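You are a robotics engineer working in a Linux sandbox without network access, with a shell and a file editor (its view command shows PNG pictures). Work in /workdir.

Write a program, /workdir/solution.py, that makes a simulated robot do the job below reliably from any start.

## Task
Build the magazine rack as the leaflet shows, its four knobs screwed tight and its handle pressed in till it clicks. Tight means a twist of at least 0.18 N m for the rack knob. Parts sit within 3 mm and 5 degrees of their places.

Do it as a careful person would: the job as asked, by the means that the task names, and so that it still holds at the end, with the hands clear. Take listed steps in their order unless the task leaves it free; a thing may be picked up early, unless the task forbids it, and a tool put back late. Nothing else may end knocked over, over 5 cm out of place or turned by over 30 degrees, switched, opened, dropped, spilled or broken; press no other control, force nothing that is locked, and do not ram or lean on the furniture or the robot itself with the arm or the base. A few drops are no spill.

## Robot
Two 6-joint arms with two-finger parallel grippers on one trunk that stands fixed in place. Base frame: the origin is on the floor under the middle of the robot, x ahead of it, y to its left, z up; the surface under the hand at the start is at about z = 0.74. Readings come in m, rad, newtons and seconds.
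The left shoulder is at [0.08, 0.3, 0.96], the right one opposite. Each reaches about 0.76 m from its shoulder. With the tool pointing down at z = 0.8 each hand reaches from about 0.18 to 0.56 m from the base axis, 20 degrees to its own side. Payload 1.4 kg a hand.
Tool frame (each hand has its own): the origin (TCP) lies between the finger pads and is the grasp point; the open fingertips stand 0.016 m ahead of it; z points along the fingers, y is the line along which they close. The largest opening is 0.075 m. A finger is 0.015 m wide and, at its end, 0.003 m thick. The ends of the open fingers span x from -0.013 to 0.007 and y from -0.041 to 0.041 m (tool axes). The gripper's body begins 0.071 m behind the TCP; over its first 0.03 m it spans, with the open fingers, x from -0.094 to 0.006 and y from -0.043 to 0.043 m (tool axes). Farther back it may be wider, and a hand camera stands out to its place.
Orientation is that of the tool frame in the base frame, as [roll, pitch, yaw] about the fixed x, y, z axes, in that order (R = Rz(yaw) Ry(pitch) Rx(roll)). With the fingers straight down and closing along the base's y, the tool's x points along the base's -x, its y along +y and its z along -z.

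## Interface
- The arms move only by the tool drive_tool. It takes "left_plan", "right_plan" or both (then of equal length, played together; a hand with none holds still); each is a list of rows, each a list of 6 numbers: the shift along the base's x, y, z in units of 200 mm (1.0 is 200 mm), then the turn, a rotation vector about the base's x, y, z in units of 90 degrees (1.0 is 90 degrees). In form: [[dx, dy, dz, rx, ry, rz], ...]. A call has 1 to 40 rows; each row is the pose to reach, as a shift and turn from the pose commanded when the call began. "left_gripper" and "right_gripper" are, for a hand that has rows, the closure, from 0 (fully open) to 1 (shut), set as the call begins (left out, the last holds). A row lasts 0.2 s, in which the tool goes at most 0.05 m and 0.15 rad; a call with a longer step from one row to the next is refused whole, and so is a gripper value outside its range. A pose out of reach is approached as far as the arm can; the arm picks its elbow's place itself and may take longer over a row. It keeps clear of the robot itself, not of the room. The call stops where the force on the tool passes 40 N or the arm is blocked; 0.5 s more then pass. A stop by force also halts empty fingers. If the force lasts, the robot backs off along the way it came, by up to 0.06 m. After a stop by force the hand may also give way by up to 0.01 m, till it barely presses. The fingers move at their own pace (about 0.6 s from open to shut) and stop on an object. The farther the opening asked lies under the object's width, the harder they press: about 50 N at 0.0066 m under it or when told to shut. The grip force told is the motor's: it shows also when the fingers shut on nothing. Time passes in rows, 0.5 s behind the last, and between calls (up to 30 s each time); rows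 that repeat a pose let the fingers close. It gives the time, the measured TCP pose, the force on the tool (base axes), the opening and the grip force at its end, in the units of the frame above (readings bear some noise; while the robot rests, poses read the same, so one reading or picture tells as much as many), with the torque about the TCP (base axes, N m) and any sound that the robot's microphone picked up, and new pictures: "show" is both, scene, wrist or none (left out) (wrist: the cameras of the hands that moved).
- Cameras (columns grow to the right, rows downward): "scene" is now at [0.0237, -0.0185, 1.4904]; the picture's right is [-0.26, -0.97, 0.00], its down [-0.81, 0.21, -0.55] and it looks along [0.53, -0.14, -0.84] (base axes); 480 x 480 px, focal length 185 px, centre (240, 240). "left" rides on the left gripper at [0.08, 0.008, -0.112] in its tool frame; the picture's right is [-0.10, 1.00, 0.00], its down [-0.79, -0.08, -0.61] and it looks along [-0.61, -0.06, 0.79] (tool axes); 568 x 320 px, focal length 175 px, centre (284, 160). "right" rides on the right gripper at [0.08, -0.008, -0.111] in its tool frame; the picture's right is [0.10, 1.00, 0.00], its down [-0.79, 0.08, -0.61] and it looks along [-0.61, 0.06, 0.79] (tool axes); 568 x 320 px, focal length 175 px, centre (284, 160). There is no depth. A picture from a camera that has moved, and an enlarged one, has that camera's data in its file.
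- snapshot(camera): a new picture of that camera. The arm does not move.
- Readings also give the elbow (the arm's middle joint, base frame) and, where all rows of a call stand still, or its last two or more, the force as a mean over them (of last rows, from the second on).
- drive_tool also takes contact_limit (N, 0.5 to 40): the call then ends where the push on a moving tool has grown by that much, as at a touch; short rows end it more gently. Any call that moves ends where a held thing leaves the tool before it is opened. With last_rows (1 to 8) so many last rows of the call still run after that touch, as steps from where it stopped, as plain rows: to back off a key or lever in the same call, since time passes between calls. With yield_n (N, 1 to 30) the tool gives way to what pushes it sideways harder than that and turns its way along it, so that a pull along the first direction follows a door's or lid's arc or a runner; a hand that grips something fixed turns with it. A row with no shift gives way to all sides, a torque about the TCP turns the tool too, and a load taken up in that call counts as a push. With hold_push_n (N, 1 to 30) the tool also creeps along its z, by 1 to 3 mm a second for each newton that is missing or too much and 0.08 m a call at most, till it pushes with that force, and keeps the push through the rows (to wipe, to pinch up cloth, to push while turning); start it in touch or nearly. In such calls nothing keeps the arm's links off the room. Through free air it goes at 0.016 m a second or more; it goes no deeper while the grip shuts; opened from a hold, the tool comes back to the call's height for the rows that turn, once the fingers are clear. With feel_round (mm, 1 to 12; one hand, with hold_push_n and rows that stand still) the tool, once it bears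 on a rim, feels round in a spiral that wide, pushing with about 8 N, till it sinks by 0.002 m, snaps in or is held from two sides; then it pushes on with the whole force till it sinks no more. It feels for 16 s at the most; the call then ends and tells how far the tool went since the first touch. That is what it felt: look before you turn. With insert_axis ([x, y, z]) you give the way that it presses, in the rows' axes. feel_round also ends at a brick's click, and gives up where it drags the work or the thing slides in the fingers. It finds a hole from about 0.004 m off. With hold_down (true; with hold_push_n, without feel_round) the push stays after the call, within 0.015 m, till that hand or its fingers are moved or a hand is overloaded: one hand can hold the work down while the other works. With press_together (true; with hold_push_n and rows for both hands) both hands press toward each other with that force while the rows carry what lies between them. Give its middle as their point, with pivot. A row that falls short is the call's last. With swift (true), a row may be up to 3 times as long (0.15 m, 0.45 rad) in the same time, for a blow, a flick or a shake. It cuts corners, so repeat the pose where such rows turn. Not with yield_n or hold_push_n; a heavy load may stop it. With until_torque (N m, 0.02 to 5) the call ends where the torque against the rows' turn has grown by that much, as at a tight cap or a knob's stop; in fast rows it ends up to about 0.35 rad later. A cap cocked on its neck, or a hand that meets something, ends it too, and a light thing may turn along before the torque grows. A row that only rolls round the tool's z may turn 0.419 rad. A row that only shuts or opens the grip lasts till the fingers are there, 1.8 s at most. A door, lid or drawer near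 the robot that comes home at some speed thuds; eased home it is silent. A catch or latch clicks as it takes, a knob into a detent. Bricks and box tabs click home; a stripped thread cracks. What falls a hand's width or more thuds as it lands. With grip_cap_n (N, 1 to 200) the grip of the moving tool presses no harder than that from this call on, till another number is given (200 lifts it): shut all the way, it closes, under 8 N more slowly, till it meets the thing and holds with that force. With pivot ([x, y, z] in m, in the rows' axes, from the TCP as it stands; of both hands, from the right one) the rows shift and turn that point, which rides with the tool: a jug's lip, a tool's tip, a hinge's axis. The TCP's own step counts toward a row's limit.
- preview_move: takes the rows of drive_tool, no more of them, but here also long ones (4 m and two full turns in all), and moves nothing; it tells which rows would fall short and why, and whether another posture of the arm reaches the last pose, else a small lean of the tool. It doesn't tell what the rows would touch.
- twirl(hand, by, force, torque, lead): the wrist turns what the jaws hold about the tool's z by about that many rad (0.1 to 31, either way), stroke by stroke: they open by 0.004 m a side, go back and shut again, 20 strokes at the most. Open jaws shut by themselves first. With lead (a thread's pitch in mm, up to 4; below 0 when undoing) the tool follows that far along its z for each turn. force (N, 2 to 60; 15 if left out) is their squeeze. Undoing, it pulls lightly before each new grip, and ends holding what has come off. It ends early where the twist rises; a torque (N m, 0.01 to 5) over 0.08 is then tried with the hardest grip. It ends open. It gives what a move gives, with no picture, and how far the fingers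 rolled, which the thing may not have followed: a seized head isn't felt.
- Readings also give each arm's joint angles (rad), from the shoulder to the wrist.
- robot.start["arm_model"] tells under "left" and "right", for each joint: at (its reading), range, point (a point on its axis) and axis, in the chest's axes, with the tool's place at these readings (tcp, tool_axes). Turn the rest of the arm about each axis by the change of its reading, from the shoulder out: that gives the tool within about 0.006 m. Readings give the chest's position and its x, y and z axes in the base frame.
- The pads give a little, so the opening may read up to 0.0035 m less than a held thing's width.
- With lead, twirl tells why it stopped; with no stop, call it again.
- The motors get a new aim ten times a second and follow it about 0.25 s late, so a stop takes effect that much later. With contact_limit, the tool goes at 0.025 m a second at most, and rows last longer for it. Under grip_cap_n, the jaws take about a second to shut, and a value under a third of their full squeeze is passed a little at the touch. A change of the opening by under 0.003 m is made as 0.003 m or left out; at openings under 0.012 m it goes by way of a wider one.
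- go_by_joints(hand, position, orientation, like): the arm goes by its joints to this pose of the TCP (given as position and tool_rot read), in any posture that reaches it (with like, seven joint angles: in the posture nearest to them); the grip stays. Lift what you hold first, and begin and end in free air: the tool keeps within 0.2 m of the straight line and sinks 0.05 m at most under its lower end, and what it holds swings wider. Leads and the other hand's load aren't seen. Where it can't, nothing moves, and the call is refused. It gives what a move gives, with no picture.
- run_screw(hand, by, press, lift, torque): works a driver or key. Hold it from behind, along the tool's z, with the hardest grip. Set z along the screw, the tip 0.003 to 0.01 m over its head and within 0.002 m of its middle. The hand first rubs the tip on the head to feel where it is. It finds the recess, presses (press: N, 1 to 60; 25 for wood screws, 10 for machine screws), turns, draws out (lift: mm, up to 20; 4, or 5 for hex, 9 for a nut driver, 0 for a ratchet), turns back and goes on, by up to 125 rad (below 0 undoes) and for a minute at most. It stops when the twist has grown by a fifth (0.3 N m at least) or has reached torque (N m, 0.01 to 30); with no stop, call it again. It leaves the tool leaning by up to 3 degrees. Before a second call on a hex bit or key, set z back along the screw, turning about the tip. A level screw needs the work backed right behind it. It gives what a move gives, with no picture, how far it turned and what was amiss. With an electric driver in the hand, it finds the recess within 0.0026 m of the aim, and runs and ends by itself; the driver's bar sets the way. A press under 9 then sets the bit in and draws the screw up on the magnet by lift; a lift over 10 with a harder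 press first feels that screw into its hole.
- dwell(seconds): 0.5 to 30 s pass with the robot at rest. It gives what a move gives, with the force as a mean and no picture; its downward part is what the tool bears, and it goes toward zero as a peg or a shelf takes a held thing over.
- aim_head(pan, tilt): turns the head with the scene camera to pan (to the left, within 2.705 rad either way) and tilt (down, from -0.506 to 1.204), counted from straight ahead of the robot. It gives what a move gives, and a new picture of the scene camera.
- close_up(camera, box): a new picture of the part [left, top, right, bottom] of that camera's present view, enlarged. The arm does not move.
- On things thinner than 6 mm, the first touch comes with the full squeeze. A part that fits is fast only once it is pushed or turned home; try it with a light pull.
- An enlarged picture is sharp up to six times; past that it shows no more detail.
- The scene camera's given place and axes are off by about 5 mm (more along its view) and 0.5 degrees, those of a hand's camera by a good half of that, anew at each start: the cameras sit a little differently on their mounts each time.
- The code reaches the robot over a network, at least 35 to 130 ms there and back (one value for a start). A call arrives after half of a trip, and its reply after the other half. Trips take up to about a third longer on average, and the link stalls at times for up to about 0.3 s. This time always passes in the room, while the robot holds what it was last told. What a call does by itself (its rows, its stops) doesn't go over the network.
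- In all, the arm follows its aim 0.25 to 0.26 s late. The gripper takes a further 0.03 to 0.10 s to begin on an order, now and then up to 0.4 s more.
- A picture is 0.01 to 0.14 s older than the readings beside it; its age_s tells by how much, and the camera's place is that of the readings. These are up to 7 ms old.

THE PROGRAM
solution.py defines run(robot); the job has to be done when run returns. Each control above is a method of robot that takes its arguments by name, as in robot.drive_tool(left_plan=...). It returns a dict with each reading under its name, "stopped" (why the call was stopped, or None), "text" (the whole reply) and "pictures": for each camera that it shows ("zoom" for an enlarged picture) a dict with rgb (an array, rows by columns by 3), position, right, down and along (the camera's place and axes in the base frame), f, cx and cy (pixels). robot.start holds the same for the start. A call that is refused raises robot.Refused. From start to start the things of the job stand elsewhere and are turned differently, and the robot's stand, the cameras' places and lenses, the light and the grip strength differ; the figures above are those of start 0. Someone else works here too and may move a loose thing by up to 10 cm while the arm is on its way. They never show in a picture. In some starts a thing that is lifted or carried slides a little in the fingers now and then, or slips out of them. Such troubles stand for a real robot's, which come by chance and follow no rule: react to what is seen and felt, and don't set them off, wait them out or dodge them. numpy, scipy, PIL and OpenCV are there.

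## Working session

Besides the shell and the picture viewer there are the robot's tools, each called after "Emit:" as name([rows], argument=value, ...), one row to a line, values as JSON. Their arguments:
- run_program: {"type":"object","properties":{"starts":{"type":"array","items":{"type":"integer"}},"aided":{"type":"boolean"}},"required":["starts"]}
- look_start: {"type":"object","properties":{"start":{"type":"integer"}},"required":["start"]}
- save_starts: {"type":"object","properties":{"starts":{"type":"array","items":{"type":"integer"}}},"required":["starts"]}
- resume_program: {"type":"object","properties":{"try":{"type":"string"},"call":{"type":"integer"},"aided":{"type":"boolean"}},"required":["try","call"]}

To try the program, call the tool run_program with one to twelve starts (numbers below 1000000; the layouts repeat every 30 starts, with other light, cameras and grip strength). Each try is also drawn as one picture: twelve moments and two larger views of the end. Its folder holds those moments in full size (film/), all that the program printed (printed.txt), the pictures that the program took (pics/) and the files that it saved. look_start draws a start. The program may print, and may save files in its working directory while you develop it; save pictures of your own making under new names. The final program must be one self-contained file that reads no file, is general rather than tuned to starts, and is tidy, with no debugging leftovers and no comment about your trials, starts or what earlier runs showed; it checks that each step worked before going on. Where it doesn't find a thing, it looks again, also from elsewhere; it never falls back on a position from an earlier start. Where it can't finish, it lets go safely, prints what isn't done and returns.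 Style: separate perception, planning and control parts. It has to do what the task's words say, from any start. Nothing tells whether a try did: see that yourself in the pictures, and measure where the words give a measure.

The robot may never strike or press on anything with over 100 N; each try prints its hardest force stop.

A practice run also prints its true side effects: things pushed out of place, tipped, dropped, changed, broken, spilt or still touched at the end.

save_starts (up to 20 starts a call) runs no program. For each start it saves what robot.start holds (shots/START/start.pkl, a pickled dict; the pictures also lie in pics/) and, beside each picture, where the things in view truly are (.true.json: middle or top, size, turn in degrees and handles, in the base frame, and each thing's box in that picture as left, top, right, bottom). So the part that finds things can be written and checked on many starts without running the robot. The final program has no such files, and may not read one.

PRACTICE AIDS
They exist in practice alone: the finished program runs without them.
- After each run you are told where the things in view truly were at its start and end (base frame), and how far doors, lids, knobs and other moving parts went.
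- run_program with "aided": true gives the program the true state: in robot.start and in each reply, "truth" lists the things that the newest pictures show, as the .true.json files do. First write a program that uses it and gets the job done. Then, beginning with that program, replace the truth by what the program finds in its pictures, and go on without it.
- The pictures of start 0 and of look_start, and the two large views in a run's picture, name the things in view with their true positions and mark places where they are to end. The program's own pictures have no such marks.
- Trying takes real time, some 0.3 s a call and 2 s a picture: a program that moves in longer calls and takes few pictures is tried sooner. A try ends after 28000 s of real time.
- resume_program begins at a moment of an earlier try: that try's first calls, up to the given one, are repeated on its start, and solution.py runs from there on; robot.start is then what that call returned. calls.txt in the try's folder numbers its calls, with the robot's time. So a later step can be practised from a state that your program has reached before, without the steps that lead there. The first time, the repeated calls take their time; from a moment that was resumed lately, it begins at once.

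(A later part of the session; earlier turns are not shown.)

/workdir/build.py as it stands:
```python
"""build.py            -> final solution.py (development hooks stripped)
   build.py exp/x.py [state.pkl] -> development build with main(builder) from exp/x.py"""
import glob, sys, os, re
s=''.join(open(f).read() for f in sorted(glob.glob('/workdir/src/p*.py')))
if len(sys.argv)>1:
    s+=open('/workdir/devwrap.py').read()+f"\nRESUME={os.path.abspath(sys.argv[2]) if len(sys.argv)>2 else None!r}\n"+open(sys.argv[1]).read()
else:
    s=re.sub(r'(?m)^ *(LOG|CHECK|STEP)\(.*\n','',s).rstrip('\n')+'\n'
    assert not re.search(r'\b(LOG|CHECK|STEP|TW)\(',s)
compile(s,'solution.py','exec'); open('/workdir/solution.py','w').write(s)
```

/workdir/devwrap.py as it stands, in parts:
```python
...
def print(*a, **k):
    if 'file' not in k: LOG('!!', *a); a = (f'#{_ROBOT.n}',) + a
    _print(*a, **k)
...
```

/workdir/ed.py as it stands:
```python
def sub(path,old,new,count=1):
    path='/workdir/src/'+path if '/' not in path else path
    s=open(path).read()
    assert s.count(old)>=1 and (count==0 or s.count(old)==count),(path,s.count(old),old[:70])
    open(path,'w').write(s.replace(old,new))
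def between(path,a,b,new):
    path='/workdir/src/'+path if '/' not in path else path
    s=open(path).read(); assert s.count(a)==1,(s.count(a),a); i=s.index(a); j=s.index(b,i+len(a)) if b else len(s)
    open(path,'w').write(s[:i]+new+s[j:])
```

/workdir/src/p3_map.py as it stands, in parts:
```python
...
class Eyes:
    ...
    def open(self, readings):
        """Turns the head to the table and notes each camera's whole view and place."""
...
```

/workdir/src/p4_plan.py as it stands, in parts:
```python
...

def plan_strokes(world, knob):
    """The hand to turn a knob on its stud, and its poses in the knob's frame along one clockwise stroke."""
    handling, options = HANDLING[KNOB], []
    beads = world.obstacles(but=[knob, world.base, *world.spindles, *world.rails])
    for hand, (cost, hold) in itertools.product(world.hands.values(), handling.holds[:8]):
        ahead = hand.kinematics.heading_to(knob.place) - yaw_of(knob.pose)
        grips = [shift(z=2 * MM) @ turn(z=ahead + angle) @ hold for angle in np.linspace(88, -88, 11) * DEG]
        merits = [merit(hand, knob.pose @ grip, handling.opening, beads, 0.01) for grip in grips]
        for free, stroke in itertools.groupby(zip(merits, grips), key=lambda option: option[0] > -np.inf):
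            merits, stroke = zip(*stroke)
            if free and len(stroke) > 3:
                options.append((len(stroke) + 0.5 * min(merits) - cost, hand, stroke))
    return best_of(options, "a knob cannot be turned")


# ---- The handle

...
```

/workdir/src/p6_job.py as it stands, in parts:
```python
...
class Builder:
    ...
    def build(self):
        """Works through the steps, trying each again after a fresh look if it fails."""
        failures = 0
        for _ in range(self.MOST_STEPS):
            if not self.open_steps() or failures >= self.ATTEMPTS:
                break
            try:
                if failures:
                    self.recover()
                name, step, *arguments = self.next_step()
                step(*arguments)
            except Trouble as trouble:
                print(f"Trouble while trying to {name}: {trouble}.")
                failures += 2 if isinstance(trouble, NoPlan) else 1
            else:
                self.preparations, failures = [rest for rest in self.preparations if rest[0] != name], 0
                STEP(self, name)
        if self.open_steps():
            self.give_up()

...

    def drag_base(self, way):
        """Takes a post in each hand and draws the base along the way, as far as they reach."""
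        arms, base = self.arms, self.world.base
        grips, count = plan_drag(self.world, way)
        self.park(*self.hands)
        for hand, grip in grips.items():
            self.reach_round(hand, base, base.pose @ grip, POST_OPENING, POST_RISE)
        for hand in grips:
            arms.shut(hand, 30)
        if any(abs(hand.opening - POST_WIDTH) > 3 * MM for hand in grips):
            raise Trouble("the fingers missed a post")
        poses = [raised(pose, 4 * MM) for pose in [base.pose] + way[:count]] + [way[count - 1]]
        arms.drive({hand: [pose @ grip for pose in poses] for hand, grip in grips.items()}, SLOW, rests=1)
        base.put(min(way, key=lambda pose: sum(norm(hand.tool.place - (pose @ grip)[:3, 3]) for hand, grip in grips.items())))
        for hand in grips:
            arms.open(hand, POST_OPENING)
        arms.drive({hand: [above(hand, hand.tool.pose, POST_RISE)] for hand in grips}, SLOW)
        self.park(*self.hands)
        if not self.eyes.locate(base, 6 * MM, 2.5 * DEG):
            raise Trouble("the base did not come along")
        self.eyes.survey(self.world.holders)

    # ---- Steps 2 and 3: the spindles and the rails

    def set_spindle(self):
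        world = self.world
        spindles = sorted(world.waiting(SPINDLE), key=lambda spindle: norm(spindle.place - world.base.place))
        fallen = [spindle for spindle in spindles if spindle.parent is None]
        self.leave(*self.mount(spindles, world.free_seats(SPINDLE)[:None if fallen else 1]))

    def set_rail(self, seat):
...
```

```bash
cd /workdir && cat > exp/e.py <<'E'
from ed import *
sub('p6_job.py','''        failures = 0
        for _ in range(self.MOST_STEPS):''','''        name, failures = "begin", 0
        for _ in range(self.MOST_STEPS):''')
s=open('src/p6_job.py').read()
a=s.index('    def drag_base'); b=s.index('    # ---- Steps 2 and 3')
s=s[:a]+s[a:b].replace('grips','holds').replace('hand, grip in','hand, hold in').replace('@ grip','@ hold')+s[b:]
open('src/p6_job.py','w').write(s)
s=open('src/p4_plan.py').read()
a=s.index('def plan_strokes'); b=s.index('# ---- The handle')
s=s[:a]+s[a:b].replace('grips','sweep')+s[b:]
open('src/p4_plan.py','w').write(s)
E
./py exp/e.py && cat exp/all.py && cat sm.sh && ./py build.py exp/all.py && sed -n '/def drag_base/,/Steps 2/p' src/p6_job.py
```

```text
def main(b):
    b.build(); b.eyes.view(b.eyes.scene); CHECK(b)
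#!/bin/bash
# brief summary of runs
for r in "$@"; do echo -n "${r#*start}: "
grep -E "offsets|checkpoint|peak|heard|!!|REFUSED|out of reach|Error" /workdir/runs/$r/log.txt | sed -E 's/ *offsets.*/./; s/== checkpoint (\w+) (a |the |on a |in the )?(\w).* call ([0-9]+).*/\3\4/; s/^s[0-9]+$/s/; s/^(#[0-9]+).*heard: ([^|]*).*/<\1 \2>/; s/^(#[0-9]+).*out of reach.*/<reach>/; s/ *peak 0/p/; s/^!!.*/!/' | tr '\n' ' ' | sed -E 's/\. /./g; s/s /s/g; s/^v4 p[0-9]+ //'; echo; done
    def drag_base(self, way):
        """Takes a post in each hand and draws the base along the way, as far as they reach."""
        arms, base = self.arms, self.world.base
        holds, count = plan_drag(self.world, way)
        self.park(*self.hands)
        for hand, hold in holds.items():
            self.reach_round(hand, base, base.pose @ hold, POST_OPENING, POST_RISE)
        for hand in holds:
            arms.shut(hand, 30)
        if any(abs(hand.opening - POST_WIDTH) > 3 * MM for hand in holds):
            raise Trouble("the fingers missed a post")
        poses = [raised(pose, 4 * MM) for pose in [base.pose] + way[:count]] + [way[count - 1]]
        arms.drive({hand: [pose @ hold for pose in poses] for hand, hold in holds.items()}, SLOW, rests=1)
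        base.put(min(way, key=lambda pose: sum(norm(hand.tool.place - (pose @ hold)[:3, 3]) for hand, hold in holds.items())))
        for hand in holds:
            arms.open(hand, POST_OPENING)
        arms.drive({hand: [above(hand, hand.tool.pose, POST_RISE)] for hand in holds}, SLOW)
        self.park(*self.hands)
        if not self.eyes.locate(base, 6 * MM, 2.5 * DEG):
            raise Trouble("the base did not come along")
        self.eyes.survey(self.world.holders)

    # ---- Steps 2 and 3: the spindles and the rails
```

Emit:
run_program(starts=[35,38,39,40,41,42,43,44,46,48,60,66], aided=true)

```text
start 35: the program ran to its end; ended at 1371 s after 980 calls; force stops 0; side effects: none; picture: runs/024_start35/film.png
truly, at the start (base frame, m): magazine rack base middle [0.539, 0.0, 0.823], turned 79.0 degrees; spindle middle [0.491, 0.414, 0.817], turned -121.0 degrees; spindle middle [0.467, 0.373, 0.817], turned -121.0 degrees; spindle middle [0.442, 0.332, 0.817], turned -121.0 degrees; spindle middle [0.417, 0.291, 0.817], turned -121.0 degrees; spindle middle [0.543, 0.383, 0.817], turned -121.0 degrees; spindle middle [0.518, 0.342, 0.817], turned -121.0 degrees; spindle middle [0.493, 0.301, 0.817], turned -121.0 degrees; spindle middle [0.468, 0.26, 0.817], turned -121.0 degrees; rack rail middle [0.502, -0.211, 0.75], turned -1.0 degrees; rack rail middle [0.409, -0.28, 0.75], turned 6.0 degrees; rack knob middle [0.37, 0.161, 0.751], turned -122.0 degrees; rack knob middle [0.278, -0.129, 0.751], turned -123.0 degrees; rack knob middle [0.319, 0.165, 0.751], turned -98.0 degrees; rack knob middle [0.389, -0.151, 0.751], turned 66.0 degrees; rack handle middle [0.576, -0.382, 0.861], turned -10.0 degrees
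truly, at the end (base frame, m): magazine rack base middle [0.336, 0.007, 0.823], turned 89.0 degrees; spindle middle [0.277, -0.073, 0.818], turned 134.0 degrees; spindle middle [0.278, -0.019, 0.818], turned -166.0 degrees; spindle middle [0.395, 0.088, 0.818], turned -121.0 degrees; spindle middle [0.393, -0.021, 0.818], turned -46.0 degrees; spindle middle [0.279, 0.089, 0.818], turned 134.0 degrees; spindle middle [0.278, 0.035, 0.818], turned -46.0 degrees; spindle middle [0.394, 0.033, 0.818], turned -60.0 degrees; spindle middle [0.393, -0.074, 0.818], turned 180.0 degrees; rack rail middle [0.393, 0.006, 0.887], turned 89.0 degrees; rack rail middle [0.279, 0.007, 0.887], turned 89.0 degrees; rack knob middle [0.279, 0.143, 0.908], turned -128.0 degrees; rack knob middle [0.392, -0.128, 0.908], turned -72.0 degrees; rack knob middle [0.395, 0.142, 0.908], turned -60.0 degrees; rack knob middle [0.276, -0.127, 0.908], turned 56.0 degrees; rack handle middle [0.336, 0.007, 0.864], turned 89.0 degrees

start 38: the program ran to its end; ended at 1209 s after 982 calls; force stops 0; side effects: none; picture: runs/024_start38/film.png
truly, at the start (base frame, m): magazine rack base middle [0.591, -0.08, 0.823], turned -96.0 degrees; spindle middle [0.532, 0.313, 0.817], turned -117.0 degrees; spindle middle [0.51, 0.271, 0.817], turned -117.0 degrees; spindle middle [0.488, 0.228, 0.817], turned -117.0 degrees; spindle middle [0.466, 0.185, 0.817], turned -117.0 degrees; spindle middle [0.586, 0.286, 0.817], turned -117.0 degrees; spindle middle [0.564, 0.243, 0.817], turned -117.0 degrees; spindle middle [0.542, 0.201, 0.817], turned -117.0 degrees; spindle middle [0.52, 0.158, 0.817], turned -117.0 degrees; rack rail middle [0.551, -0.323, 0.75],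 turned 174.0 degrees; rack rail middle [0.563, -0.384, 0.75], turned 1.0 degrees; rack knob middle [0.375, -0.248, 0.751], turned -109.0 degrees; rack knob middle [0.45, -0.209, 0.751], turned -1.0 degrees; rack knob middle [0.397, -0.017, 0.751], turned -179.0 degrees; rack knob middle [0.414, -0.15, 0.751], turned 23.0 degrees; rack handle middle [0.563, -0.493, 0.861], turned 16.0 degrees
truly, at the end (base frame, m): magazine rack base middle [0.423, -0.042, 0.823], turned -90.0 degrees; spindle middle [0.365, -0.068, 0.818], turned -120.0 degrees; spindle middle [0.364, -0.122, 0.818], turned -105.0 degrees; spindle middle [0.481, 0.039, 0.818], turned -105.0 degrees; spindle middle [0.481, -0.069, 0.818], turned -136.0 degrees; spindle middle [0.365, 0.04, 0.818], turned 149.0 degrees; spindle middle [0.365, -0.014, 0.818], turned 179.0 degrees; spindle middle [0.481, -0.015, 0.818], turned -121.0 degrees; spindle middle [0.48, -0.123, 0.818], turned -135.0 degrees; rack rail middle [0.481, -0.041, 0.887], turned -90.0 degrees; rack rail middle [0.366, -0.041, 0.887], turned 90.0 degrees; rack knob middle [0.48, -0.177, 0.908], turned -9.0 degrees; rack knob middle [0.364, -0.176, 0.908], turned -38.0 degrees; rack knob middle [0.366, 0.094, 0.908], turned -124.0 degrees; rack knob middle [0.482, 0.093, 0.908], turned 77.0 degrees; rack handle middle [0.423, -0.042, 0.864], turned 90.0 degrees

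start 39: the program ran to its end; ended at 1315 s after 953 calls; force stops 0; side effects: none; picture: runs/024_start39/film.png
truly, at the start (base frame, m): magazine rack base middle [0.549, 0.044, 0.823], turned -89.0 degrees; spindle middle [0.499, 0.45, 0.817], turned -87.0 degrees; spindle middle [0.502, 0.402, 0.817], turned -87.0 degrees; spindle middle [0.505, 0.354, 0.817], turned -87.0 degrees; spindle middle [0.508, 0.306, 0.817], turned -87.0 degrees; spindle middle [0.559, 0.454, 0.817], turned -87.0 degrees; spindle middle [0.562, 0.406, 0.817], turned -87.0 degrees; spindle middle [0.565, 0.358, 0.817], turned -87.0 degrees; spindle middle [0.567, 0.31, 0.817], turned -87.0 degrees; rack rail middle [0.459, -0.164, 0.75], turned 8.0 degrees; rack rail middle [0.464, -0.237, 0.75], turned -4.0 degrees; rack knob middle [0.394, 0.21, 0.751], turned -84.0 degrees; rack knob middle [0.523, 0.239, 0.751], turned 100.0 degrees; rack knob middle [0.388, 0.11, 0.751], turned 168.0 degrees; rack knob middle [0.362, 0.013, 0.751], turned -87.0 degrees; rack handle middle [0.496, -0.352, 0.861], turned -2.0 degrees
truly, at the end (base frame, m): magazine rack base middle [0.386, 0.034, 0.823], turned -91.0 degrees; spindle middle [0.446, 0.114, 0.818], turned 165.0 degrees; spindle middle [0.444, 0.06, 0.818], turned -46.0 degrees; spindle middle [0.443, 0.005, 0.818], turned -46.0 degrees; spindle middle [0.442, -0.048, 0.818], turned -107.0 degrees; spindle middle [0.33, 0.116, 0.818], turned 178.0 degrees; spindle middle [0.328, 0.062, 0.818], turned -167.0 degrees; spindle middle [0.327, 0.008, 0.818], turned -167.0 degrees; spindle middle [0.326, -0.046, 0.818], turned -167.0 degrees; rack rail middle [0.328, 0.035, 0.887], turned 89.0 degrees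; rack rail middle [0.444, 0.032, 0.887], turned 88.0 degrees; rack knob middle [0.331, 0.17, 0.908], turned -139.0 degrees; rack knob middle [0.447, 0.168, 0.908], turned 153.0 degrees; rack knob middle [0.324, -0.099, 0.908], turned 172.0 degrees; rack knob middle [0.44, -0.102, 0.908], turned -35.0 degrees; rack handle middle [0.386, 0.034, 0.864], turned 89.0 degrees

start 40: the program ran to its end; ended at 1573 s after 1124 calls; force stops 0; side effects: none; picture: runs/024_start40/film.png
truly, at the start (base frame, m): magazine rack base middle [0.466, 0.05, 0.823], turned -88.0 degrees; spindle middle [0.478, 0.448, 0.817], turned -115.0 degrees; spindle middle [0.458, 0.404, 0.817], turned -115.0 degrees; spindle middle [0.437, 0.361, 0.817], turned -115.0 degrees; spindle middle [0.417, 0.317, 0.817], turned -115.0 degrees; spindle middle [0.532, 0.422, 0.817], turned -115.0 degrees; spindle middle [0.512, 0.379, 0.817], turned -115.0 degrees; spindle middle [0.492, 0.335, 0.817], turned -115.0 degrees; spindle middle [0.471, 0.292, 0.817], turned -115.0 degrees; rack rail middle [0.474, -0.183, 0.75], turned -180.0 degrees; rack rail middle [0.435, -0.245, 0.75], turned -1.0 degrees; rack knob middle [0.317, 0.346, 0.751], turned -153.0 degrees; rack knob middle [0.328, 0.167, 0.751], turned -83.0 degrees; rack knob middle [0.275, -0.165, 0.751], turned 156.0 degrees; rack knob middle [0.306, 0.084, 0.751], turned 140.0 degrees; rack handle middle [0.546, -0.35, 0.861], turned -16.0 degrees
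truly, at the end (base frame, m): magazine rack base middle [0.337, 0.03, 0.823], turned -89.0 degrees; spindle middle [0.281, -0.052, 0.818], turned 137.0 degrees; spindle middle [0.28, 0.002, 0.818], turned -164.0 degrees; spindle middle [0.393, 0.112, 0.818], turned -118.0 degrees; spindle middle [0.395, 0.004, 0.818], turned -44.0 degrees; spindle middle [0.277, 0.11, 0.818], turned 137.0 degrees; spindle middle [0.279, 0.056, 0.818], turned -58.0 degrees; spindle middle [0.394, 0.058, 0.818], turned -58.0 degrees; spindle middle [0.397, -0.05, 0.818], turned -89.0 degrees; rack rail middle [0.394, 0.031, 0.887], turned -89.0 degrees; rack rail middle [0.279, 0.028, 0.887], turned 91.0 degrees; rack knob middle [0.392, 0.166, 0.908], turned 173.0 degrees; rack knob middle [0.276, 0.164, 0.908], turned 37.0 degrees; rack knob middle [0.282, -0.106, 0.908], turned -52.0 degrees; rack knob middle [0.398, -0.104, 0.908], turned 160.0 degrees; rack handle middle [0.337, 0.03, 0.864], turned 91.0 degrees
#908 Trouble while trying to screw a knob tight: the knob does not run down.
#980 Trouble while trying to screw a knob tight: the knob does not run down.

start 41: the program ran to its end; ended at 1305 s after 1041 calls; force stops 0; side effects: none; picture: runs/024_start41/film.png
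truly, at the start (base frame, m): magazine rack base middle [0.589, -0.033, 0.823], turned -92.0 degrees; spindle middle [0.46, 0.352, 0.817], turned -88.0 degrees; spindle middle [0.461, 0.304, 0.817], turned -88.0 degrees; spindle middle [0.463, 0.256, 0.817], turned -88.0 degrees; spindle middle [0.464, 0.208, 0.817], turned -88.0 degrees; spindle middle [0.519, 0.354, 0.817], turned -88.0 degrees; spindle middle [0.521, 0.306, 0.817], turned -88.0 degrees; spindle middle [0.523, 0.258, 0.817], turned -88.0 degrees; spindle middle [0.524, 0.21, 0.817], turned -88.0 degrees; rack rail middle [0.49, -0.247, 0.75], turned -5.0 degrees; rack rail middle [0.513, -0.365, 0.75], turned -3.0 degrees; rack knob middle [0.404, -0.106, 0.751], turned -153.0 degrees; rack knob middle [0.464, 0.153, 0.751], turned -3.0 degrees; rack knob middle [0.349, -0.023, 0.751], turned 150.0 degrees; rack knob middle [0.371, 0.041, 0.751], turned -42.0 degrees; rack handle middle [0.518, -0.442, 0.861], turned 1.0 degrees
truly, at the end (base frame, m): magazine rack base middle [0.376, -0.007, 0.823], turned -91.0 degrees; spindle middle [0.318, -0.032, 0.818], turned -106.0 degrees; spindle middle [0.317, -0.086, 0.818], turned -121.0 degrees; spindle middle [0.435, 0.019, 0.818], turned -46.0 degrees; spindle middle [0.433, -0.089, 0.818], turned -76.0 degrees; spindle middle [0.321, 0.076, 0.818], turned 179.0 degrees; spindle middle [0.319, 0.022, 0.818], turned -46.0 degrees; spindle middle [0.436, 0.073, 0.818], turned -121.0 degrees; spindle middle [0.434, -0.035, 0.818], turned -46.0 degrees; rack rail middle [0.434, -0.007, 0.887], turned 89.0 degrees; rack rail middle [0.319, -0.005, 0.887], turned 89.0 degrees; rack knob middle [0.431, -0.143, 0.908], turned -101.0 degrees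; rack knob middle [0.438, 0.127, 0.908], turned -39.0 degrees; rack knob middle [0.315, -0.14, 0.908], turned -171.0 degrees; rack knob middle [0.322, 0.13, 0.908], turned -114.0 degrees; rack handle middle [0.376, -0.007, 0.864], turned 89.0 degrees

start 42: the program ran to its end; ended at 1290 s after 956 calls; force stops 0; side effects: none; picture: runs/024_start42/film.png
truly, at the start (base frame, m): magazine rack base middle [0.571, -0.061, 0.823], turned -108.0 degrees; spindle middle [0.484, 0.331, 0.817], turned -115.0 degrees; spindle middle [0.464, 0.287, 0.817], turned -115.0 degrees; spindle middle [0.444, 0.244, 0.817], turned -115.0 degrees; spindle middle [0.424, 0.2, 0.817], turned -115.0 degrees; spindle middle [0.539, 0.306, 0.817], turned -115.0 degrees; spindle middle [0.519, 0.262, 0.817], turned -115.0 degrees; spindle middle [0.499, 0.219, 0.817], turned -115.0 degrees; spindle middle [0.479, 0.175, 0.817], turned -115.0 degrees; rack rail middle [0.492, -0.264, 0.75], turned 2.0 degrees; rack rail middle [0.533, -0.333, 0.75], turned 1.0 degrees; rack knob middle [0.392, 0.044, 0.751], turned -57.0 degrees; rack knob middle [0.327, 0.002, 0.751], turned 68.0 degrees; rack knob middle [0.316, 0.125, 0.751], turned -82.0 degrees; rack knob middle [0.39, -0.139, 0.751], turned -54.0 degrees; rack handle middle [0.59, -0.421, 0.861], turned 12.0 degrees
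truly, at the end (base frame, m): magazine rack base middle [0.376, -0.033, 0.823], turned -92.0 degrees; spindle middle [0.317, -0.058, 0.818], turned -122.0 degrees; spindle middle [0.315, -0.112, 0.818], turned -106.0 degrees; spindle middle [0.435, -0.008, 0.818], turned -47.0 degrees; spindle middle [0.433, -0.062, 0.818], turned -137.0 degrees; spindle middle [0.321, 0.05, 0.818], turned 148.0 degrees; spindle middle [0.319, -0.004, 0.818], turned -62.0 degrees; spindle middle [0.436, 0.046, 0.818], turned -122.0 degrees; spindle middle [0.431, -0.116, 0.818], turned -168.0 degrees; rack rail middle [0.433, -0.035, 0.887], turned 88.0 degrees; rack rail middle [0.318, -0.032, 0.887], turned 88.0 degrees; rack knob middle [0.438, 0.1, 0.908], turned 53.0 degrees; rack knob middle [0.313, -0.166, 0.908], turned 101.0 degrees; rack knob middle [0.322, 0.104, 0.908], turned -63.0 degrees; rack knob middle [0.429, -0.17, 0.908], turned -19.0 degrees; rack handle middle [0.376, -0.033, 0.864], turned 88.0 degrees

start 43: the program ran to its end; ended at 1337 s after 1009 calls; force stops 0; side effects: none; picture: runs/024_start43/film.png
truly, at the start (base frame, m): magazine rack base middle [0.552, -0.007, 0.823], turned -85.0 degrees; spindle middle [0.453, 0.362, 0.817], turned -88.0 degrees; spindle middle [0.454, 0.314, 0.817], turned -88.0 degrees; spindle middle [0.456, 0.266, 0.817], turned -88.0 degrees; spindle middle [0.457, 0.218, 0.817], turned -88.0 degrees; spindle middle [0.513, 0.364, 0.817], turned -88.0 degrees; spindle middle [0.514, 0.316, 0.817], turned -88.0 degrees; spindle middle [0.516, 0.268, 0.817], turned -88.0 degrees; spindle middle [0.517, 0.22, 0.817], turned -88.0 degrees; rack rail middle [0.457, -0.214, 0.75],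 turned -1.0 degrees; rack rail middle [0.528, -0.295, 0.75], turned 172.0 degrees; rack knob middle [0.319, 0.032, 0.751], turned 129.0 degrees; rack knob middle [0.384, 0.359, 0.751], turned -41.0 degrees; rack knob middle [0.339, -0.106, 0.751], turned -121.0 degrees; rack knob middle [0.428, 0.065, 0.751], turned -79.0 degrees; rack handle middle [0.503, -0.409, 0.861], turned -13.0 degrees
truly, at the end (base frame, m): magazine rack base middle [0.384, 0.006, 0.823], turned -92.0 degrees; spindle middle [0.326, -0.02, 0.818], turned -106.0 degrees; spindle middle [0.324, -0.074, 0.818], turned -106.0 degrees; spindle middle [0.443, 0.031, 0.818], turned -47.0 degrees; spindle middle [0.44, -0.077, 0.818], turned -76.0 degrees; spindle middle [0.329, 0.088, 0.818], turned 178.0 degrees; spindle middle [0.327, 0.034, 0.818], turned -46.0 degrees; spindle middle [0.444, 0.085, 0.818], turned -122.0 degrees; spindle middle [0.441, -0.023, 0.818], turned -46.0 degrees; rack rail middle [0.442, 0.004, 0.887], turned 88.0 degrees; rack rail middle [0.327, 0.007, 0.887], turned -92.0 degrees; rack knob middle [0.322, -0.128, 0.908], turned -179.0 degrees; rack knob middle [0.33, 0.142, 0.908], turned -49.0 degrees; rack knob middle [0.438, -0.131, 0.908], turned -150.0 degrees; rack knob middle [0.446, 0.139, 0.908], turned -74.0 degrees; rack handle middle [0.384, 0.006, 0.864], turned 88.0 degrees
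#54 Trouble while trying to place the base: the knob is no longer where it was.
#607 Trouble while trying to screw a knob tight: the knob does not run down.

start 44: the program ran to its end; ended at 1351 s after 1001 calls; force stops 0; side effects: none; picture: runs/024_start44/film.png
truly, at the start (base frame, m): magazine rack base middle [0.525, -0.063, 0.823], turned -94.0 degrees; spindle middle [0.46, 0.359, 0.817], turned -96.0 degrees; spindle middle [0.455, 0.311, 0.817], turned -96.0 degrees; spindle middle [0.45, 0.263, 0.817], turned -96.0 degrees; spindle middle [0.445, 0.215, 0.817], turned -96.0 degrees; spindle middle [0.52, 0.352, 0.817], turned -96.0 degrees; spindle middle [0.515, 0.304, 0.817], turned -96.0 degrees; spindle middle [0.509, 0.257, 0.817], turned -96.0 degrees; spindle middle [0.504, 0.209, 0.817], turned -96.0 degrees; rack rail middle [0.466, -0.278, 0.75], turned -2.0 degrees; rack rail middle [0.495, -0.327, 0.75], turned 0.0 degrees; rack knob middle [0.578, 0.133, 0.751], turned -122.0 degrees; rack knob middle [0.38, -0.156, 0.751], turned 93.0 degrees; rack knob middle [0.396, -0.1, 0.751], turned -98.0 degrees; rack knob middle [0.333, -0.211, 0.751], turned 47.0 degrees; rack handle middle [0.507, -0.457, 0.861], turned 34.0 degrees
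truly, at the end (base frame, m): magazine rack base middle [0.373, -0.004, 0.823], turned -90.0 degrees; spindle middle [0.315, -0.032, 0.818], turned -105.0 degrees; spindle middle [0.315, -0.085, 0.818], turned -120.0 degrees; spindle middle [0.431, 0.022, 0.818], turned -45.0 degrees; spindle middle [0.43, -0.086, 0.818], turned -165.0 degrees; spindle middle [0.315, 0.077, 0.818], turned 165.0 degrees; spindle middle [0.315, 0.023, 0.818], turned -105.0 degrees; spindle middle [0.431, 0.076, 0.818], turned -105.0 degrees; spindle middle [0.43, -0.032, 0.818], turned -60.0 degrees; rack rail middle [0.43, -0.005, 0.887], turned 90.0 degrees; rack rail middle [0.315, -0.005, 0.887], turned 90.0 degrees; rack knob middle [0.315, 0.131, 0.908], turned -159.0 degrees; rack knob middle [0.314, -0.139, 0.908], turned 117.0 degrees; rack knob middle [0.431, 0.13, 0.908], turned 0.0 degrees; rack knob middle [0.43, -0.14, 0.908], turned 161.0 degrees; rack handle middle [0.373, -0.004, 0.864], turned 90.0 degrees

start 46: the program ran to its end; ended at 1234 s after 931 calls; force stops 0; side effects: none; picture: runs/024_start46/film.png
truly, at the start (base frame, m): magazine rack base middle [0.499, 0.007, 0.823], turned 173.0 degrees; spindle middle [0.482, 0.318, 0.817], turned -102.0 degrees; spindle middle [0.472, 0.271, 0.817], turned -102.0 degrees; spindle middle [0.463, 0.224, 0.817], turned -102.0 degrees; spindle middle [0.453, 0.177, 0.817], turned -102.0 degrees; spindle middle [0.541, 0.306, 0.817], turned -102.0 degrees; spindle middle [0.531, 0.259, 0.817], turned -102.0 degrees; spindle middle [0.521, 0.212, 0.817], turned -102.0 degrees; spindle middle [0.511, 0.165, 0.817], turned -102.0 degrees; rack rail middle [0.561, -0.232, 0.75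], turned 0.0 degrees; rack rail middle [0.473, -0.289, 0.75], turned 5.0 degrees; rack knob middle [0.338, 0.27, 0.751], turned -129.0 degrees; rack knob middle [0.39, 0.212, 0.751], turned 90.0 degrees; rack knob middle [0.43, -0.151, 0.751], turned 173.0 degrees; rack knob middle [0.393, 0.163, 0.751], turned -86.0 degrees; rack handle middle [0.525, -0.38, 0.861], turned -9.0 degrees
truly, at the end (base frame, m): magazine rack base middle [0.366, -0.032, 0.823], turned 91.0 degrees; spindle middle [0.308, -0.06, 0.818], turned -104.0 degrees; spindle middle [0.309, -0.114, 0.818], turned -104.0 degrees; spindle middle [0.423, -0.003, 0.818], turned -44.0 degrees; spindle middle [0.424, -0.057, 0.818], turned -58.0 degrees; spindle middle [0.306, 0.048, 0.818], turned 166.0 degrees; spindle middle [0.307, -0.006, 0.818], turned -59.0 degrees; spindle middle [0.422, 0.051, 0.818], turned -120.0 degrees; spindle middle [0.425, -0.111, 0.818], turned -164.0 degrees; rack rail middle [0.308, -0.032, 0.887], turned 91.0 degrees; rack rail middle [0.423, -0.03, 0.887], turned 91.0 degrees; rack knob middle [0.305, 0.102, 0.908], turned -151.0 degrees; rack knob middle [0.421, 0.105, 0.908], turned 100.0 degrees; rack knob middle [0.426, -0.165, 0.908], turned -149.0 degrees; rack knob middle [0.31, -0.168, 0.908], turned -21.0 degrees; rack handle middle [0.366, -0.032, 0.864], turned 91.0 degrees
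#388 Trouble while trying to set a rail: the rail is no longer where it was.

start 48: the program ran to its end; ended at 1355 s after 1047 calls; force stops 0; side effects: none; picture: runs/024_start48/film.png
truly, at the start (base frame, m): magazine rack base middle [0.485, -0.064, 0.823], turned -93.0 degrees; spindle middle [0.35, 0.357, 0.817], turned -79.0 degrees; spindle middle [0.359, 0.31, 0.817], turned -79.0 degrees; spindle middle [0.368, 0.263, 0.817], turned -79.0 degrees; spindle middle [0.378, 0.216, 0.817], turned -79.0 degrees; spindle middle [0.408, 0.369, 0.817], turned -79.0 degrees; spindle middle [0.418, 0.322, 0.817], turned -79.0 degrees; spindle middle [0.427, 0.275, 0.817], turned -79.0 degrees; spindle middle [0.437, 0.228, 0.817], turned -79.0 degrees; rack rail middle [0.497, -0.284, 0.75], turned -1.0 degrees; rack rail middle [0.446, -0.354, 0.75], turned 1.0 degrees; rack knob middle [0.348, 0.129, 0.751], turned -123.0 degrees; rack knob middle [0.326, 0.045, 0.751], turned -54.0 degrees; rack knob middle [0.339, -0.06, 0.751], turned -90.0 degrees; rack knob middle [0.309, -0.134, 0.751], turned -59.0 degrees; rack handle middle [0.429, -0.457, 0.861], turned -20.0 degrees
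truly, at the end (base frame, m): magazine rack base middle [0.338, -0.005, 0.823], turned -92.0 degrees; spindle middle [0.279, -0.03, 0.818], turned -106.0 degrees; spindle middle [0.278, -0.084, 0.818], turned -106.0 degrees; spindle middle [0.397, 0.02, 0.818], turned -47.0 degrees; spindle middle [0.394, -0.087, 0.818], turned -107.0 degrees; spindle middle [0.283, 0.078, 0.818], turned 178.0 degrees; spindle middle [0.281, 0.024, 0.818], turned -47.0 degrees; spindle middle [0.399, 0.074, 0.818], turned -123.0 degrees; spindle middle [0.395, -0.034, 0.818], turned -47.0 degrees; rack rail middle [0.396, -0.007, 0.887], turned 88.0 degrees; rack rail middle [0.281, -0.004, 0.887], turned 88.0 degrees; rack knob middle [0.285, 0.132, 0.908], turned -116.0 degrees; rack knob middle [0.401, 0.128, 0.908], turned -112.0 degrees; rack knob middle [0.276, -0.138, 0.908], turned -40.0 degrees; rack knob middle [0.392, -0.142, 0.908], turned -38.0 degrees; rack handle middle [0.338, -0.005, 0.864], turned 88.0 degrees
#98 Trouble while trying to place the base: the knob is no longer where it was.

start 60: the program ran to its end; ended at 1241 s after 909 calls; force stops 0; side effects: none; picture: runs/024_start60/film.png
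truly, at the start (base frame, m): magazine rack base middle [0.455, -0.1, 0.823], turned -90.0 degrees; spindle middle [0.506, 0.286, 0.817], turned -128.0 degrees; spindle middle [0.476, 0.248, 0.817], turned -128.0 degrees; spindle middle [0.447, 0.211, 0.817], turned -128.0 degrees; spindle middle [0.417, 0.173, 0.817], turned -128.0 degrees; spindle middle [0.553, 0.249, 0.817], turned -128.0 degrees; spindle middle [0.523, 0.211, 0.817], turned -128.0 degrees; spindle middle [0.494, 0.173, 0.817], turned -128.0 degrees; spindle middle [0.464, 0.136, 0.817], turned -128.0 degrees; rack rail middle [0.422, -0.305, 0.75], turned 1.0 degrees; rack rail middle [0.471, -0.379, 0.75], turned 0.0 degrees; rack knob middle [0.304, 0.178, 0.751], turned 12.0 degrees; rack knob middle [0.298, 0.074, 0.751], turned 49.0 degrees; rack knob middle [0.309, -0.1, 0.751], turned 73.0 degrees; rack knob middle [0.619, -0.15, 0.751], turned -166.0 degrees; rack handle middle [0.509, -0.458, 0.861], turned -8.0 degrees
truly, at the end (base frame, m): magazine rack base middle [0.343, -0.058, 0.823], turned -93.0 degrees; spindle middle [0.281, -0.136, 0.818], turned 132.0 degrees; spindle middle [0.284, -0.082, 0.818], turned -168.0 degrees; spindle middle [0.405, 0.02, 0.818], turned -123.0 degrees; spindle middle [0.4, -0.088, 0.818], turned 163.0 degrees; spindle middle [0.289, 0.026, 0.818], turned 147.0 degrees; spindle middle [0.287, -0.028, 0.818], turned -62.0 degrees; spindle middle [0.402, -0.034, 0.818], turned -63.0 degrees; spindle middle [0.397, -0.142, 0.818], turned -168.0 degrees; rack rail middle [0.402, -0.061, 0.887], turned 87.0 degrees; rack rail middle [0.286, -0.055, 0.887], turned 87.0 degrees; rack knob middle [0.408, 0.074, 0.908], turned 33.0 degrees;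 rack knob middle [0.292, 0.08, 0.908], turned -154.0 degrees; rack knob middle [0.278, -0.19, 0.908], turned 110.0 degrees; rack knob middle [0.394, -0.196, 0.908], turned -56.0 degrees; rack handle middle [0.343, -0.058, 0.864], turned 87.0 degrees

start 66: the program ran to its end; ended at 1297 s after 985 calls; force stops 0; side effects: none; picture: runs/024_start66/film.png
truly, at the start (base frame, m): magazine rack base middle [0.483, 0.046, 0.823], turned -69.0 degrees; spindle middle [0.399, 0.438, 0.817], turned -76.0 degrees; spindle middle [0.411, 0.391, 0.817], turned -76.0 degrees; spindle middle [0.423, 0.345, 0.817], turned -76.0 degrees; spindle middle [0.435, 0.298, 0.817], turned -76.0 degrees; spindle middle [0.457, 0.453, 0.817], turned -76.0 degrees; spindle middle [0.469, 0.406, 0.817], turned -76.0 degrees; spindle middle [0.481, 0.36, 0.817], turned -76.0 degrees; spindle middle [0.493, 0.313, 0.817], turned -76.0 degrees; rack rail middle [0.413, -0.166, 0.75], turned -3.0 degrees; rack rail middle [0.453, -0.219, 0.75], turned 0.0 degrees; rack knob middle [0.299, 0.282, 0.751], turned -142.0 degrees; rack knob middle [0.284, 0.346, 0.751], turned 125.0 degrees; rack knob middle [0.313, -0.018, 0.751], turned 19.0 degrees; rack knob middle [0.285, 0.181, 0.751], turned 101.0 degrees; rack handle middle [0.459, -0.345, 0.861], turned 27.0 degrees
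truly, at the end (base frame, m): magazine rack base middle [0.342, 0.052, 0.823], turned -90.0 degrees; spindle middle [0.284, 0.025, 0.818], turned -105.0 degrees; spindle middle [0.284, -0.029, 0.818], turned -120.0 degrees; spindle middle [0.399, 0.08, 0.818], turned -45.0 degrees; spindle middle [0.4, -0.028, 0.818], turned -104.0 degrees; spindle middle [0.283, 0.133, 0.818], turned -179.0 degrees; spindle middle [0.284, 0.079, 0.818], turned -44.0 degrees; spindle middle [0.399, 0.134, 0.818], turned -119.0 degrees; spindle middle [0.4, 0.026, 0.818], turned -45.0 degrees; rack rail middle [0.399, 0.052, 0.887], turned 90.0 degrees; rack rail middle [0.284, 0.051, 0.887], turned 90.0 degrees; rack knob middle [0.399, 0.188, 0.908], turned -149.0 degrees; rack knob middle [0.283, 0.187, 0.908], turned 70.0 degrees; rack knob middle [0.284, -0.083, 0.908], turned 93.0 degrees; rack knob middle [0.4, -0.082, 0.908], turned 110.0 degrees; rack handle middle [0.342, 0.052, 0.864], turned 90.0 degrees
#587 Trouble while trying to screw a knob tight: the knob slipped out of the fingers.
```

```bash
cd /workdir; ./sm.sh $(ls runs | grep 024); for s in 40 43; do echo "## $s"; grep -E -A1 "^   height" runs/024_start$s/log.txt | grep -v '^--' | paste - - | awk '{h=$2; match($0,/truth knob at \[[^]]*\]/); t=substr($0,RSTART,RLENGTH); gsub(/[\[\]]/," ",t); n=split(t,a," "); printf "%s/%d ", h, a[n]-908}'; echo; done
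```

```text
35: b139 ..s...s..s..s..s..s..s..s...r450 ...r483 ..<reach> <reach> p.5 k604 ...p.46 k703 ..p.5 k810 ..p.51 k910 ....<#967 snap> h969 r979 
38: b121 ..s..s..s...s...s..s...s..s...r437 .......r494 ..p.46 k582 ..p.43 k670 ..............p.0 p.48 k835 ..p.46 k917 ...<#970 snap> h973 r981 
39: b120 ..s..s..s..s..s..s..s..s.....r435 ...r471 ..p.44 k578 ...p.47 k701 ..p.43 k785 ....p.0 p.49 k886 ...<#940 snap> h942 r952 
40: b106 ...s..s...s....s..s..s..s...s...r440 .........r510 ..p.48 k600 ..p.51 k688 .......p.45 k818 ..! ! p.51 k1059 ...<#1111 snap> h1113 r1123 
41: b157 ..s..s..s..s..s..s..s..s....r470 ....r511 ..p.5 k600 ..........p.46 k733 ........p.0 p.43 k864 ...p.47 k971 ...<#1027 snap> h1030 r1040 
42: b141 ..s...s..s..s..s..s..s..s....r447 ...r480 ..p.46 k579 ...p.52 k674 ...p.47 k785 ...p.46 k890 ...<#943 snap> h947 r955 
43: ! k77 b151 ..s..s...s..s..s....s..s...s...r478 ...r514 ..! p.43 k645 ..p.45 k735 ..p.52 k836 ......p.44 k944 ...<#998 snap> h1000 r1008 
44: b134 ..s..s..s...s...s...s..s..s...r451 ....r489 ..p.5 k597 ........p.45 k734 ...p.44 k833 ..p.43 k938 ...<#989 snap> h992 r1000 
46: b113 ...s..s..s..s..s..s..s..s! r410 .......r470 ...r504 ..p.45 k593 ..p.54 k688 ....p.44 k783 ..p.5 k869 ...<#919 snap> h922 r930 
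48: ! k116 b163 ..s..s..s..s..s...s..s...s....r466 .......r522 ................p.47 k704 ..p.48 k792 ....p.46 k892 ..p.49 k977 ....<#1036 snap> h1038 r1046 
60: b122 ..s..s..s..s...s..s..s..s...r430 ...r464 ...p.43 k567 ..p.44 k664 ..p.0 p.43 k755 ..p.0 p.0 p.45 k845 ...<#896 snap> h900 r908 
66: b102 ...s...s..s..s..s...s..s..s.....r437 ...r472 ..<reach> p.49 k576 ! k601 .......p.44 k728 ..p.44 k828 ..p.49 k919 ...<#972 snap> h974 r984 
## 40
5.3/6 5.2/5 4.9/5 4.6/4 4.3/4 3.6/4 3.3/3 3.0/3 2.6/2 2.3/2 2.0/1 1.7/1 1.0/0 6.0/6 5.8/5 5.5/5 5.2/4 4.9/4 4.6/4 4.1/3 3.3/3 2.9/2 2.5/2 2.2/1 1.5/1 1.3/0 1.0/0 6.4/6 6.4/5 6.4/5 6.0/5 5.5/4 5.1/4 4.8/3 4.5/3 3.8/2 3.5/2 2.8/1 2.3/1 1.7/0 1.5/0 1.1/0 1.2/0 1.2/0 1.0/0 6.5/6 7.1/5 7.2/5 7.1/4 6.7/4 6.5/4 6.2/3 5.7/3 5.3/2 4.8/2 4.1/1 3.6/1 3.4/0 2.9/0 2.6/0 2.4/0 2.5/0 2.6/0 2.5/0 2.5/0 2.6/0 2.6/0 2.6/0 2.6/0 2.5/0 2.4/0 2.4/0 2.4/0 2.3/0 2.3/0 2.4/0 2.5/0 2.5/0 2.5/0 2.4/0 2.4/0 2.5/0 2.5/0 2.4/0 2.4/0 2.3/0 2.2/0 2.1/0 2.1/0 2.0/0 1.9/0 1.9/0 2.0/0 1.9/0 1.9/0 1.9/0 2.0/0 2.0/0 2.0/0 2.0/0 2.1/0 2.1/0 
## 43
5.8/6 5.6/5 5.3/5 5.4/5 5.2/4 5.1/4 5.0/3 4.8/3 4.8/2 4.5/2 4.2/1 4.1/1 3.7/0 3.4/0 3.2/0 3.1/0 2.9/0 2.7/0 2.7/0 2.2/0 2.2/0 2.4/0 5.5/6 5.3/5 5.0/5 4.7/4 4.6/4 4.6/4 4.2/3 3.8/3 3.2/2 2.9/2 2.0/1 1.5/1 1.2/0 0.4/0 6.3/6 6.5/5 6.5/5 6.4/5 5.8/4 5.1/4 4.7/3 4.1/3 3.9/2 3.4/2 3.0/1 2.6/1 2.1/0 1.7/0 1.7/0 1.5/0 1.5/0 1.4/0 1.3/0 6.2/6 6.2/5 6.0/5 5.7/4 5.2/4 4.7/4 4.3/3 4.0/3 3.5/2 3.2/2 2.8/1 2.2/1 1.5/0 1.1/0 1.1/0 
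```

```bash
cd /workdir && cat > exp/hs.py <<'E'
import re,sys,glob,numpy as np
for pat in sys.argv[1:]:
    E=[]
    for d in sorted(glob.glob(f'runs/{pat}_*')):
        t=open(d+'/log.txt').read(); out=[]
        for seg in t.split('== checkpoint'):
            m=re.findall(r'height (\S+) centre.*\n(?:   truth knob at \[\s*\S+\s+\S+\s+(\S+?)\s*\])?',seg)
            if m: out.append(f'{m[0][0]}>{m[-1][0]}({len(m)})'); E.append(float(m[-1][0]))
        print(d[5:],*out)
    print(np.mean(E),np.std(E))
E
./py exp/hs.py 021 024; grep -E "fits|height" runs/024_start40/log.txt | grep -A1 -E "fits/(85[0-9]|90[0-9]) " | cut -c1-260 | head -12
```

```text
021_start16 5.1>0.2(13) 5.6>0.8(13) 5.2>-0.2(13)
021_start17 5.4>1.0(13) 5.7>0.9(13) 5.6>0.0(13) 5.5>0.6(14)
021_start18 5.7>1.0(14) 5.5>-0.1(13) 5.4>0.4(13) 5.1>-0.3(13)
021_start19 5.5>1.1(13) 6.0>0.9(13) 5.7>0.7(13) 5.5>0.7(14)
021_start30 5.8>0.9(15) 5.8>0.8(13) 5.5>0.4(13) 5.0>-0.5(13)
021_start31 5.6>1.0(15) 5.5>0.8(13) 5.3>-0.0(13) 5.2>-0.2(13)
021_start32 5.8>1.1(15) 5.6>0.4(13) 5.3>-0.0(13) 5.0>-0.4(13)
021_start33 5.5>0.8(14) 5.1>-0.0(13) 5.3>0.4(13) 5.0>-0.9(13)
021_start34 5.2>0.1(16) 5.3>-0.0(13) 5.2>-0.1(13) 5.5>0.1(13)
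021_start37 5.1>-0.1(13) 5.1>0.1(13) 5.1>-0.7(13) 5.3>0.4(13)
021_start45 5.7>1.8(15) 5.6>0.7(13) 5.9>0.9(13) 5.4>0.1(13)
021_start6 5.5>0.8(14) 5.6>0.8(13) 5.4>0.6(13) 5.5>0.5(13)
0.3893617021276597 0.5427408936888847
024_start35 6.2>0.7(19) 5.6>0.7(14) 6.7>1.6(19) 6.5>1.9(19)
024_start38 5.7>1.1(13) 5.5>0.7(14) 5.5>0.5(13) 5.6>0.6(13)
024_start39 5.7>1.6(19) 5.8>1.3(19) 5.6>0.7(13) 5.6>0.7(13)
024_start40 5.3>1.0(13) 6.0>1.0(14) 6.4>1.0(18) 6.5>2.1(57)
024_start41 5.6>0.8(14) 5.6>1.1(14) 5.5>0.6(13) 6.4>1.7(19)
024_start42 5.9>1.0(16) 6.3>1.0(16) 6.5>1.2(19) 6.1>1.5(19)
024_start43 5.8>2.4(22) 5.5>0.4(14) 6.3>1.3(19) 6.2>1.1(15)
024_start44 6.0>1.4(19) 6.2>1.4(19) 6.3>0.9(14) 6.4>1.4(19)
024_start46 5.5>1.7(15) 5.5>0.7(14) 6.0>0.9(13) 6.1>1.0(15)
024_start48 6.1>1.3(19) 6.0>0.8(13) 6.0>1.0(13) 5.7>1.1(14)
024_start60 6.1>1.4(19) 5.6>0.8(16) 5.4>0.1(13) 5.1>-0.1(13)
024_start66 6.0>1.1(18) 6.1>0.9(14) 6.4>1.6(19) 6.0>1.3(15)
1.0833333333333333 0.47184625556306886
   fits/854 0.1s [(201, 223)] left hand[ 0.2  0.7 -0.7 -0.1 -0.1 -0.2](0, 0) base[ 1.  -0.2  0.   0.   0.   0.3](192, 213)~0.66 knob[0. 0. 1. 0. 0. 0.](18, 23)~0.58
   height 6.5 centre [-0.7 -0.3 -0.4  0.2  0.3 -0.2]
   fits/857 0.2s [(208, 227)] left hand[ 0.2  0.4 -0.4 -0.1  0.  -0.2](0, 0) base[0.  0.2 0.  0.  0.  0.2](199, 217)~0.76 knob[0.  0.  0.5 0.  0.  0. ](19, 24)~0.60
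   height 7.1 centre [-0.9  1.   0.   0.   0.1 -0.3]
--
   fits/902 0.2s [(198, 219)] left hand[-0.  -0.2 -0.6  0.1  0.1 -0.2](0, 0) base[-0.6  0.1  0.   0.   0.  -0. ](189, 209)~0.75 knob[0.  0.  0.1 0.  0.  0. ](16, 24)~0.41
   height 2.5 centre [ 0.5  0.9  1.   0.1 -0.2  0.2]
   fits/905 0.2s [(205, 224)] left hand[ 0.3  0.2  0.1 -0.1 -0.  -0. ](0, 0) base[ 0.9 -0.1  0.   0.   0.   0.1](197, 214)~0.80 knob[0.  0.  0.1 0.  0.  0. ](19, 24)~0.56
   height 2.6 centre [ 0.4 -0.9  0.3  0.2 -0.   0.1]
   fits/908 0.2s [(200, 219)] left hand[ 0.1  0.  -0.2  0.   0.  -0.1](0, 0) base[-0.1  0.1  0.   0.   0.   0. ](193, 211)~0.74 knob[ 0.  0. -0.  0.  0.  0.](20, 23)~0.62
   height 2.5 centre [ 2.1 -0.4  0.3  0.3  0.  -0.1]
```

```bash
cd /workdir && grep -n "^KNOB = " -A2 bak/04/p1_model.py; ./py - <<'E'
import cv2,numpy as np
ims=[cv2.imread(f'runs/024_start40/fits/{n}.jpg') for n in (905,)]
import glob,re
t=open('runs/024_start38/log.txt').read()
n=re.findall(r'fits/(\d+) .*\n   height 0.5',t)[-1]
ims.append(cv2.imread(f'runs/024_start38/fits/{n}.jpg'))
cv2.imwrite('pics/m.png',np.hstack([cv2.resize(i[140:340,326:526],None,fx=3.5,fy=3.5,interpolation=cv2.INTER_CUBIC) for i in ims]))
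E
```

```text
274:KNOB = Shape([lathe(np.array([(0, 12), (3, 13.2), (16, 13.2), (22, 10)]) * MM, BRASS)],
275-             [[(0, 0, 10 * MM, 14 * MM)]], KNOB_SIZE)
276-
```

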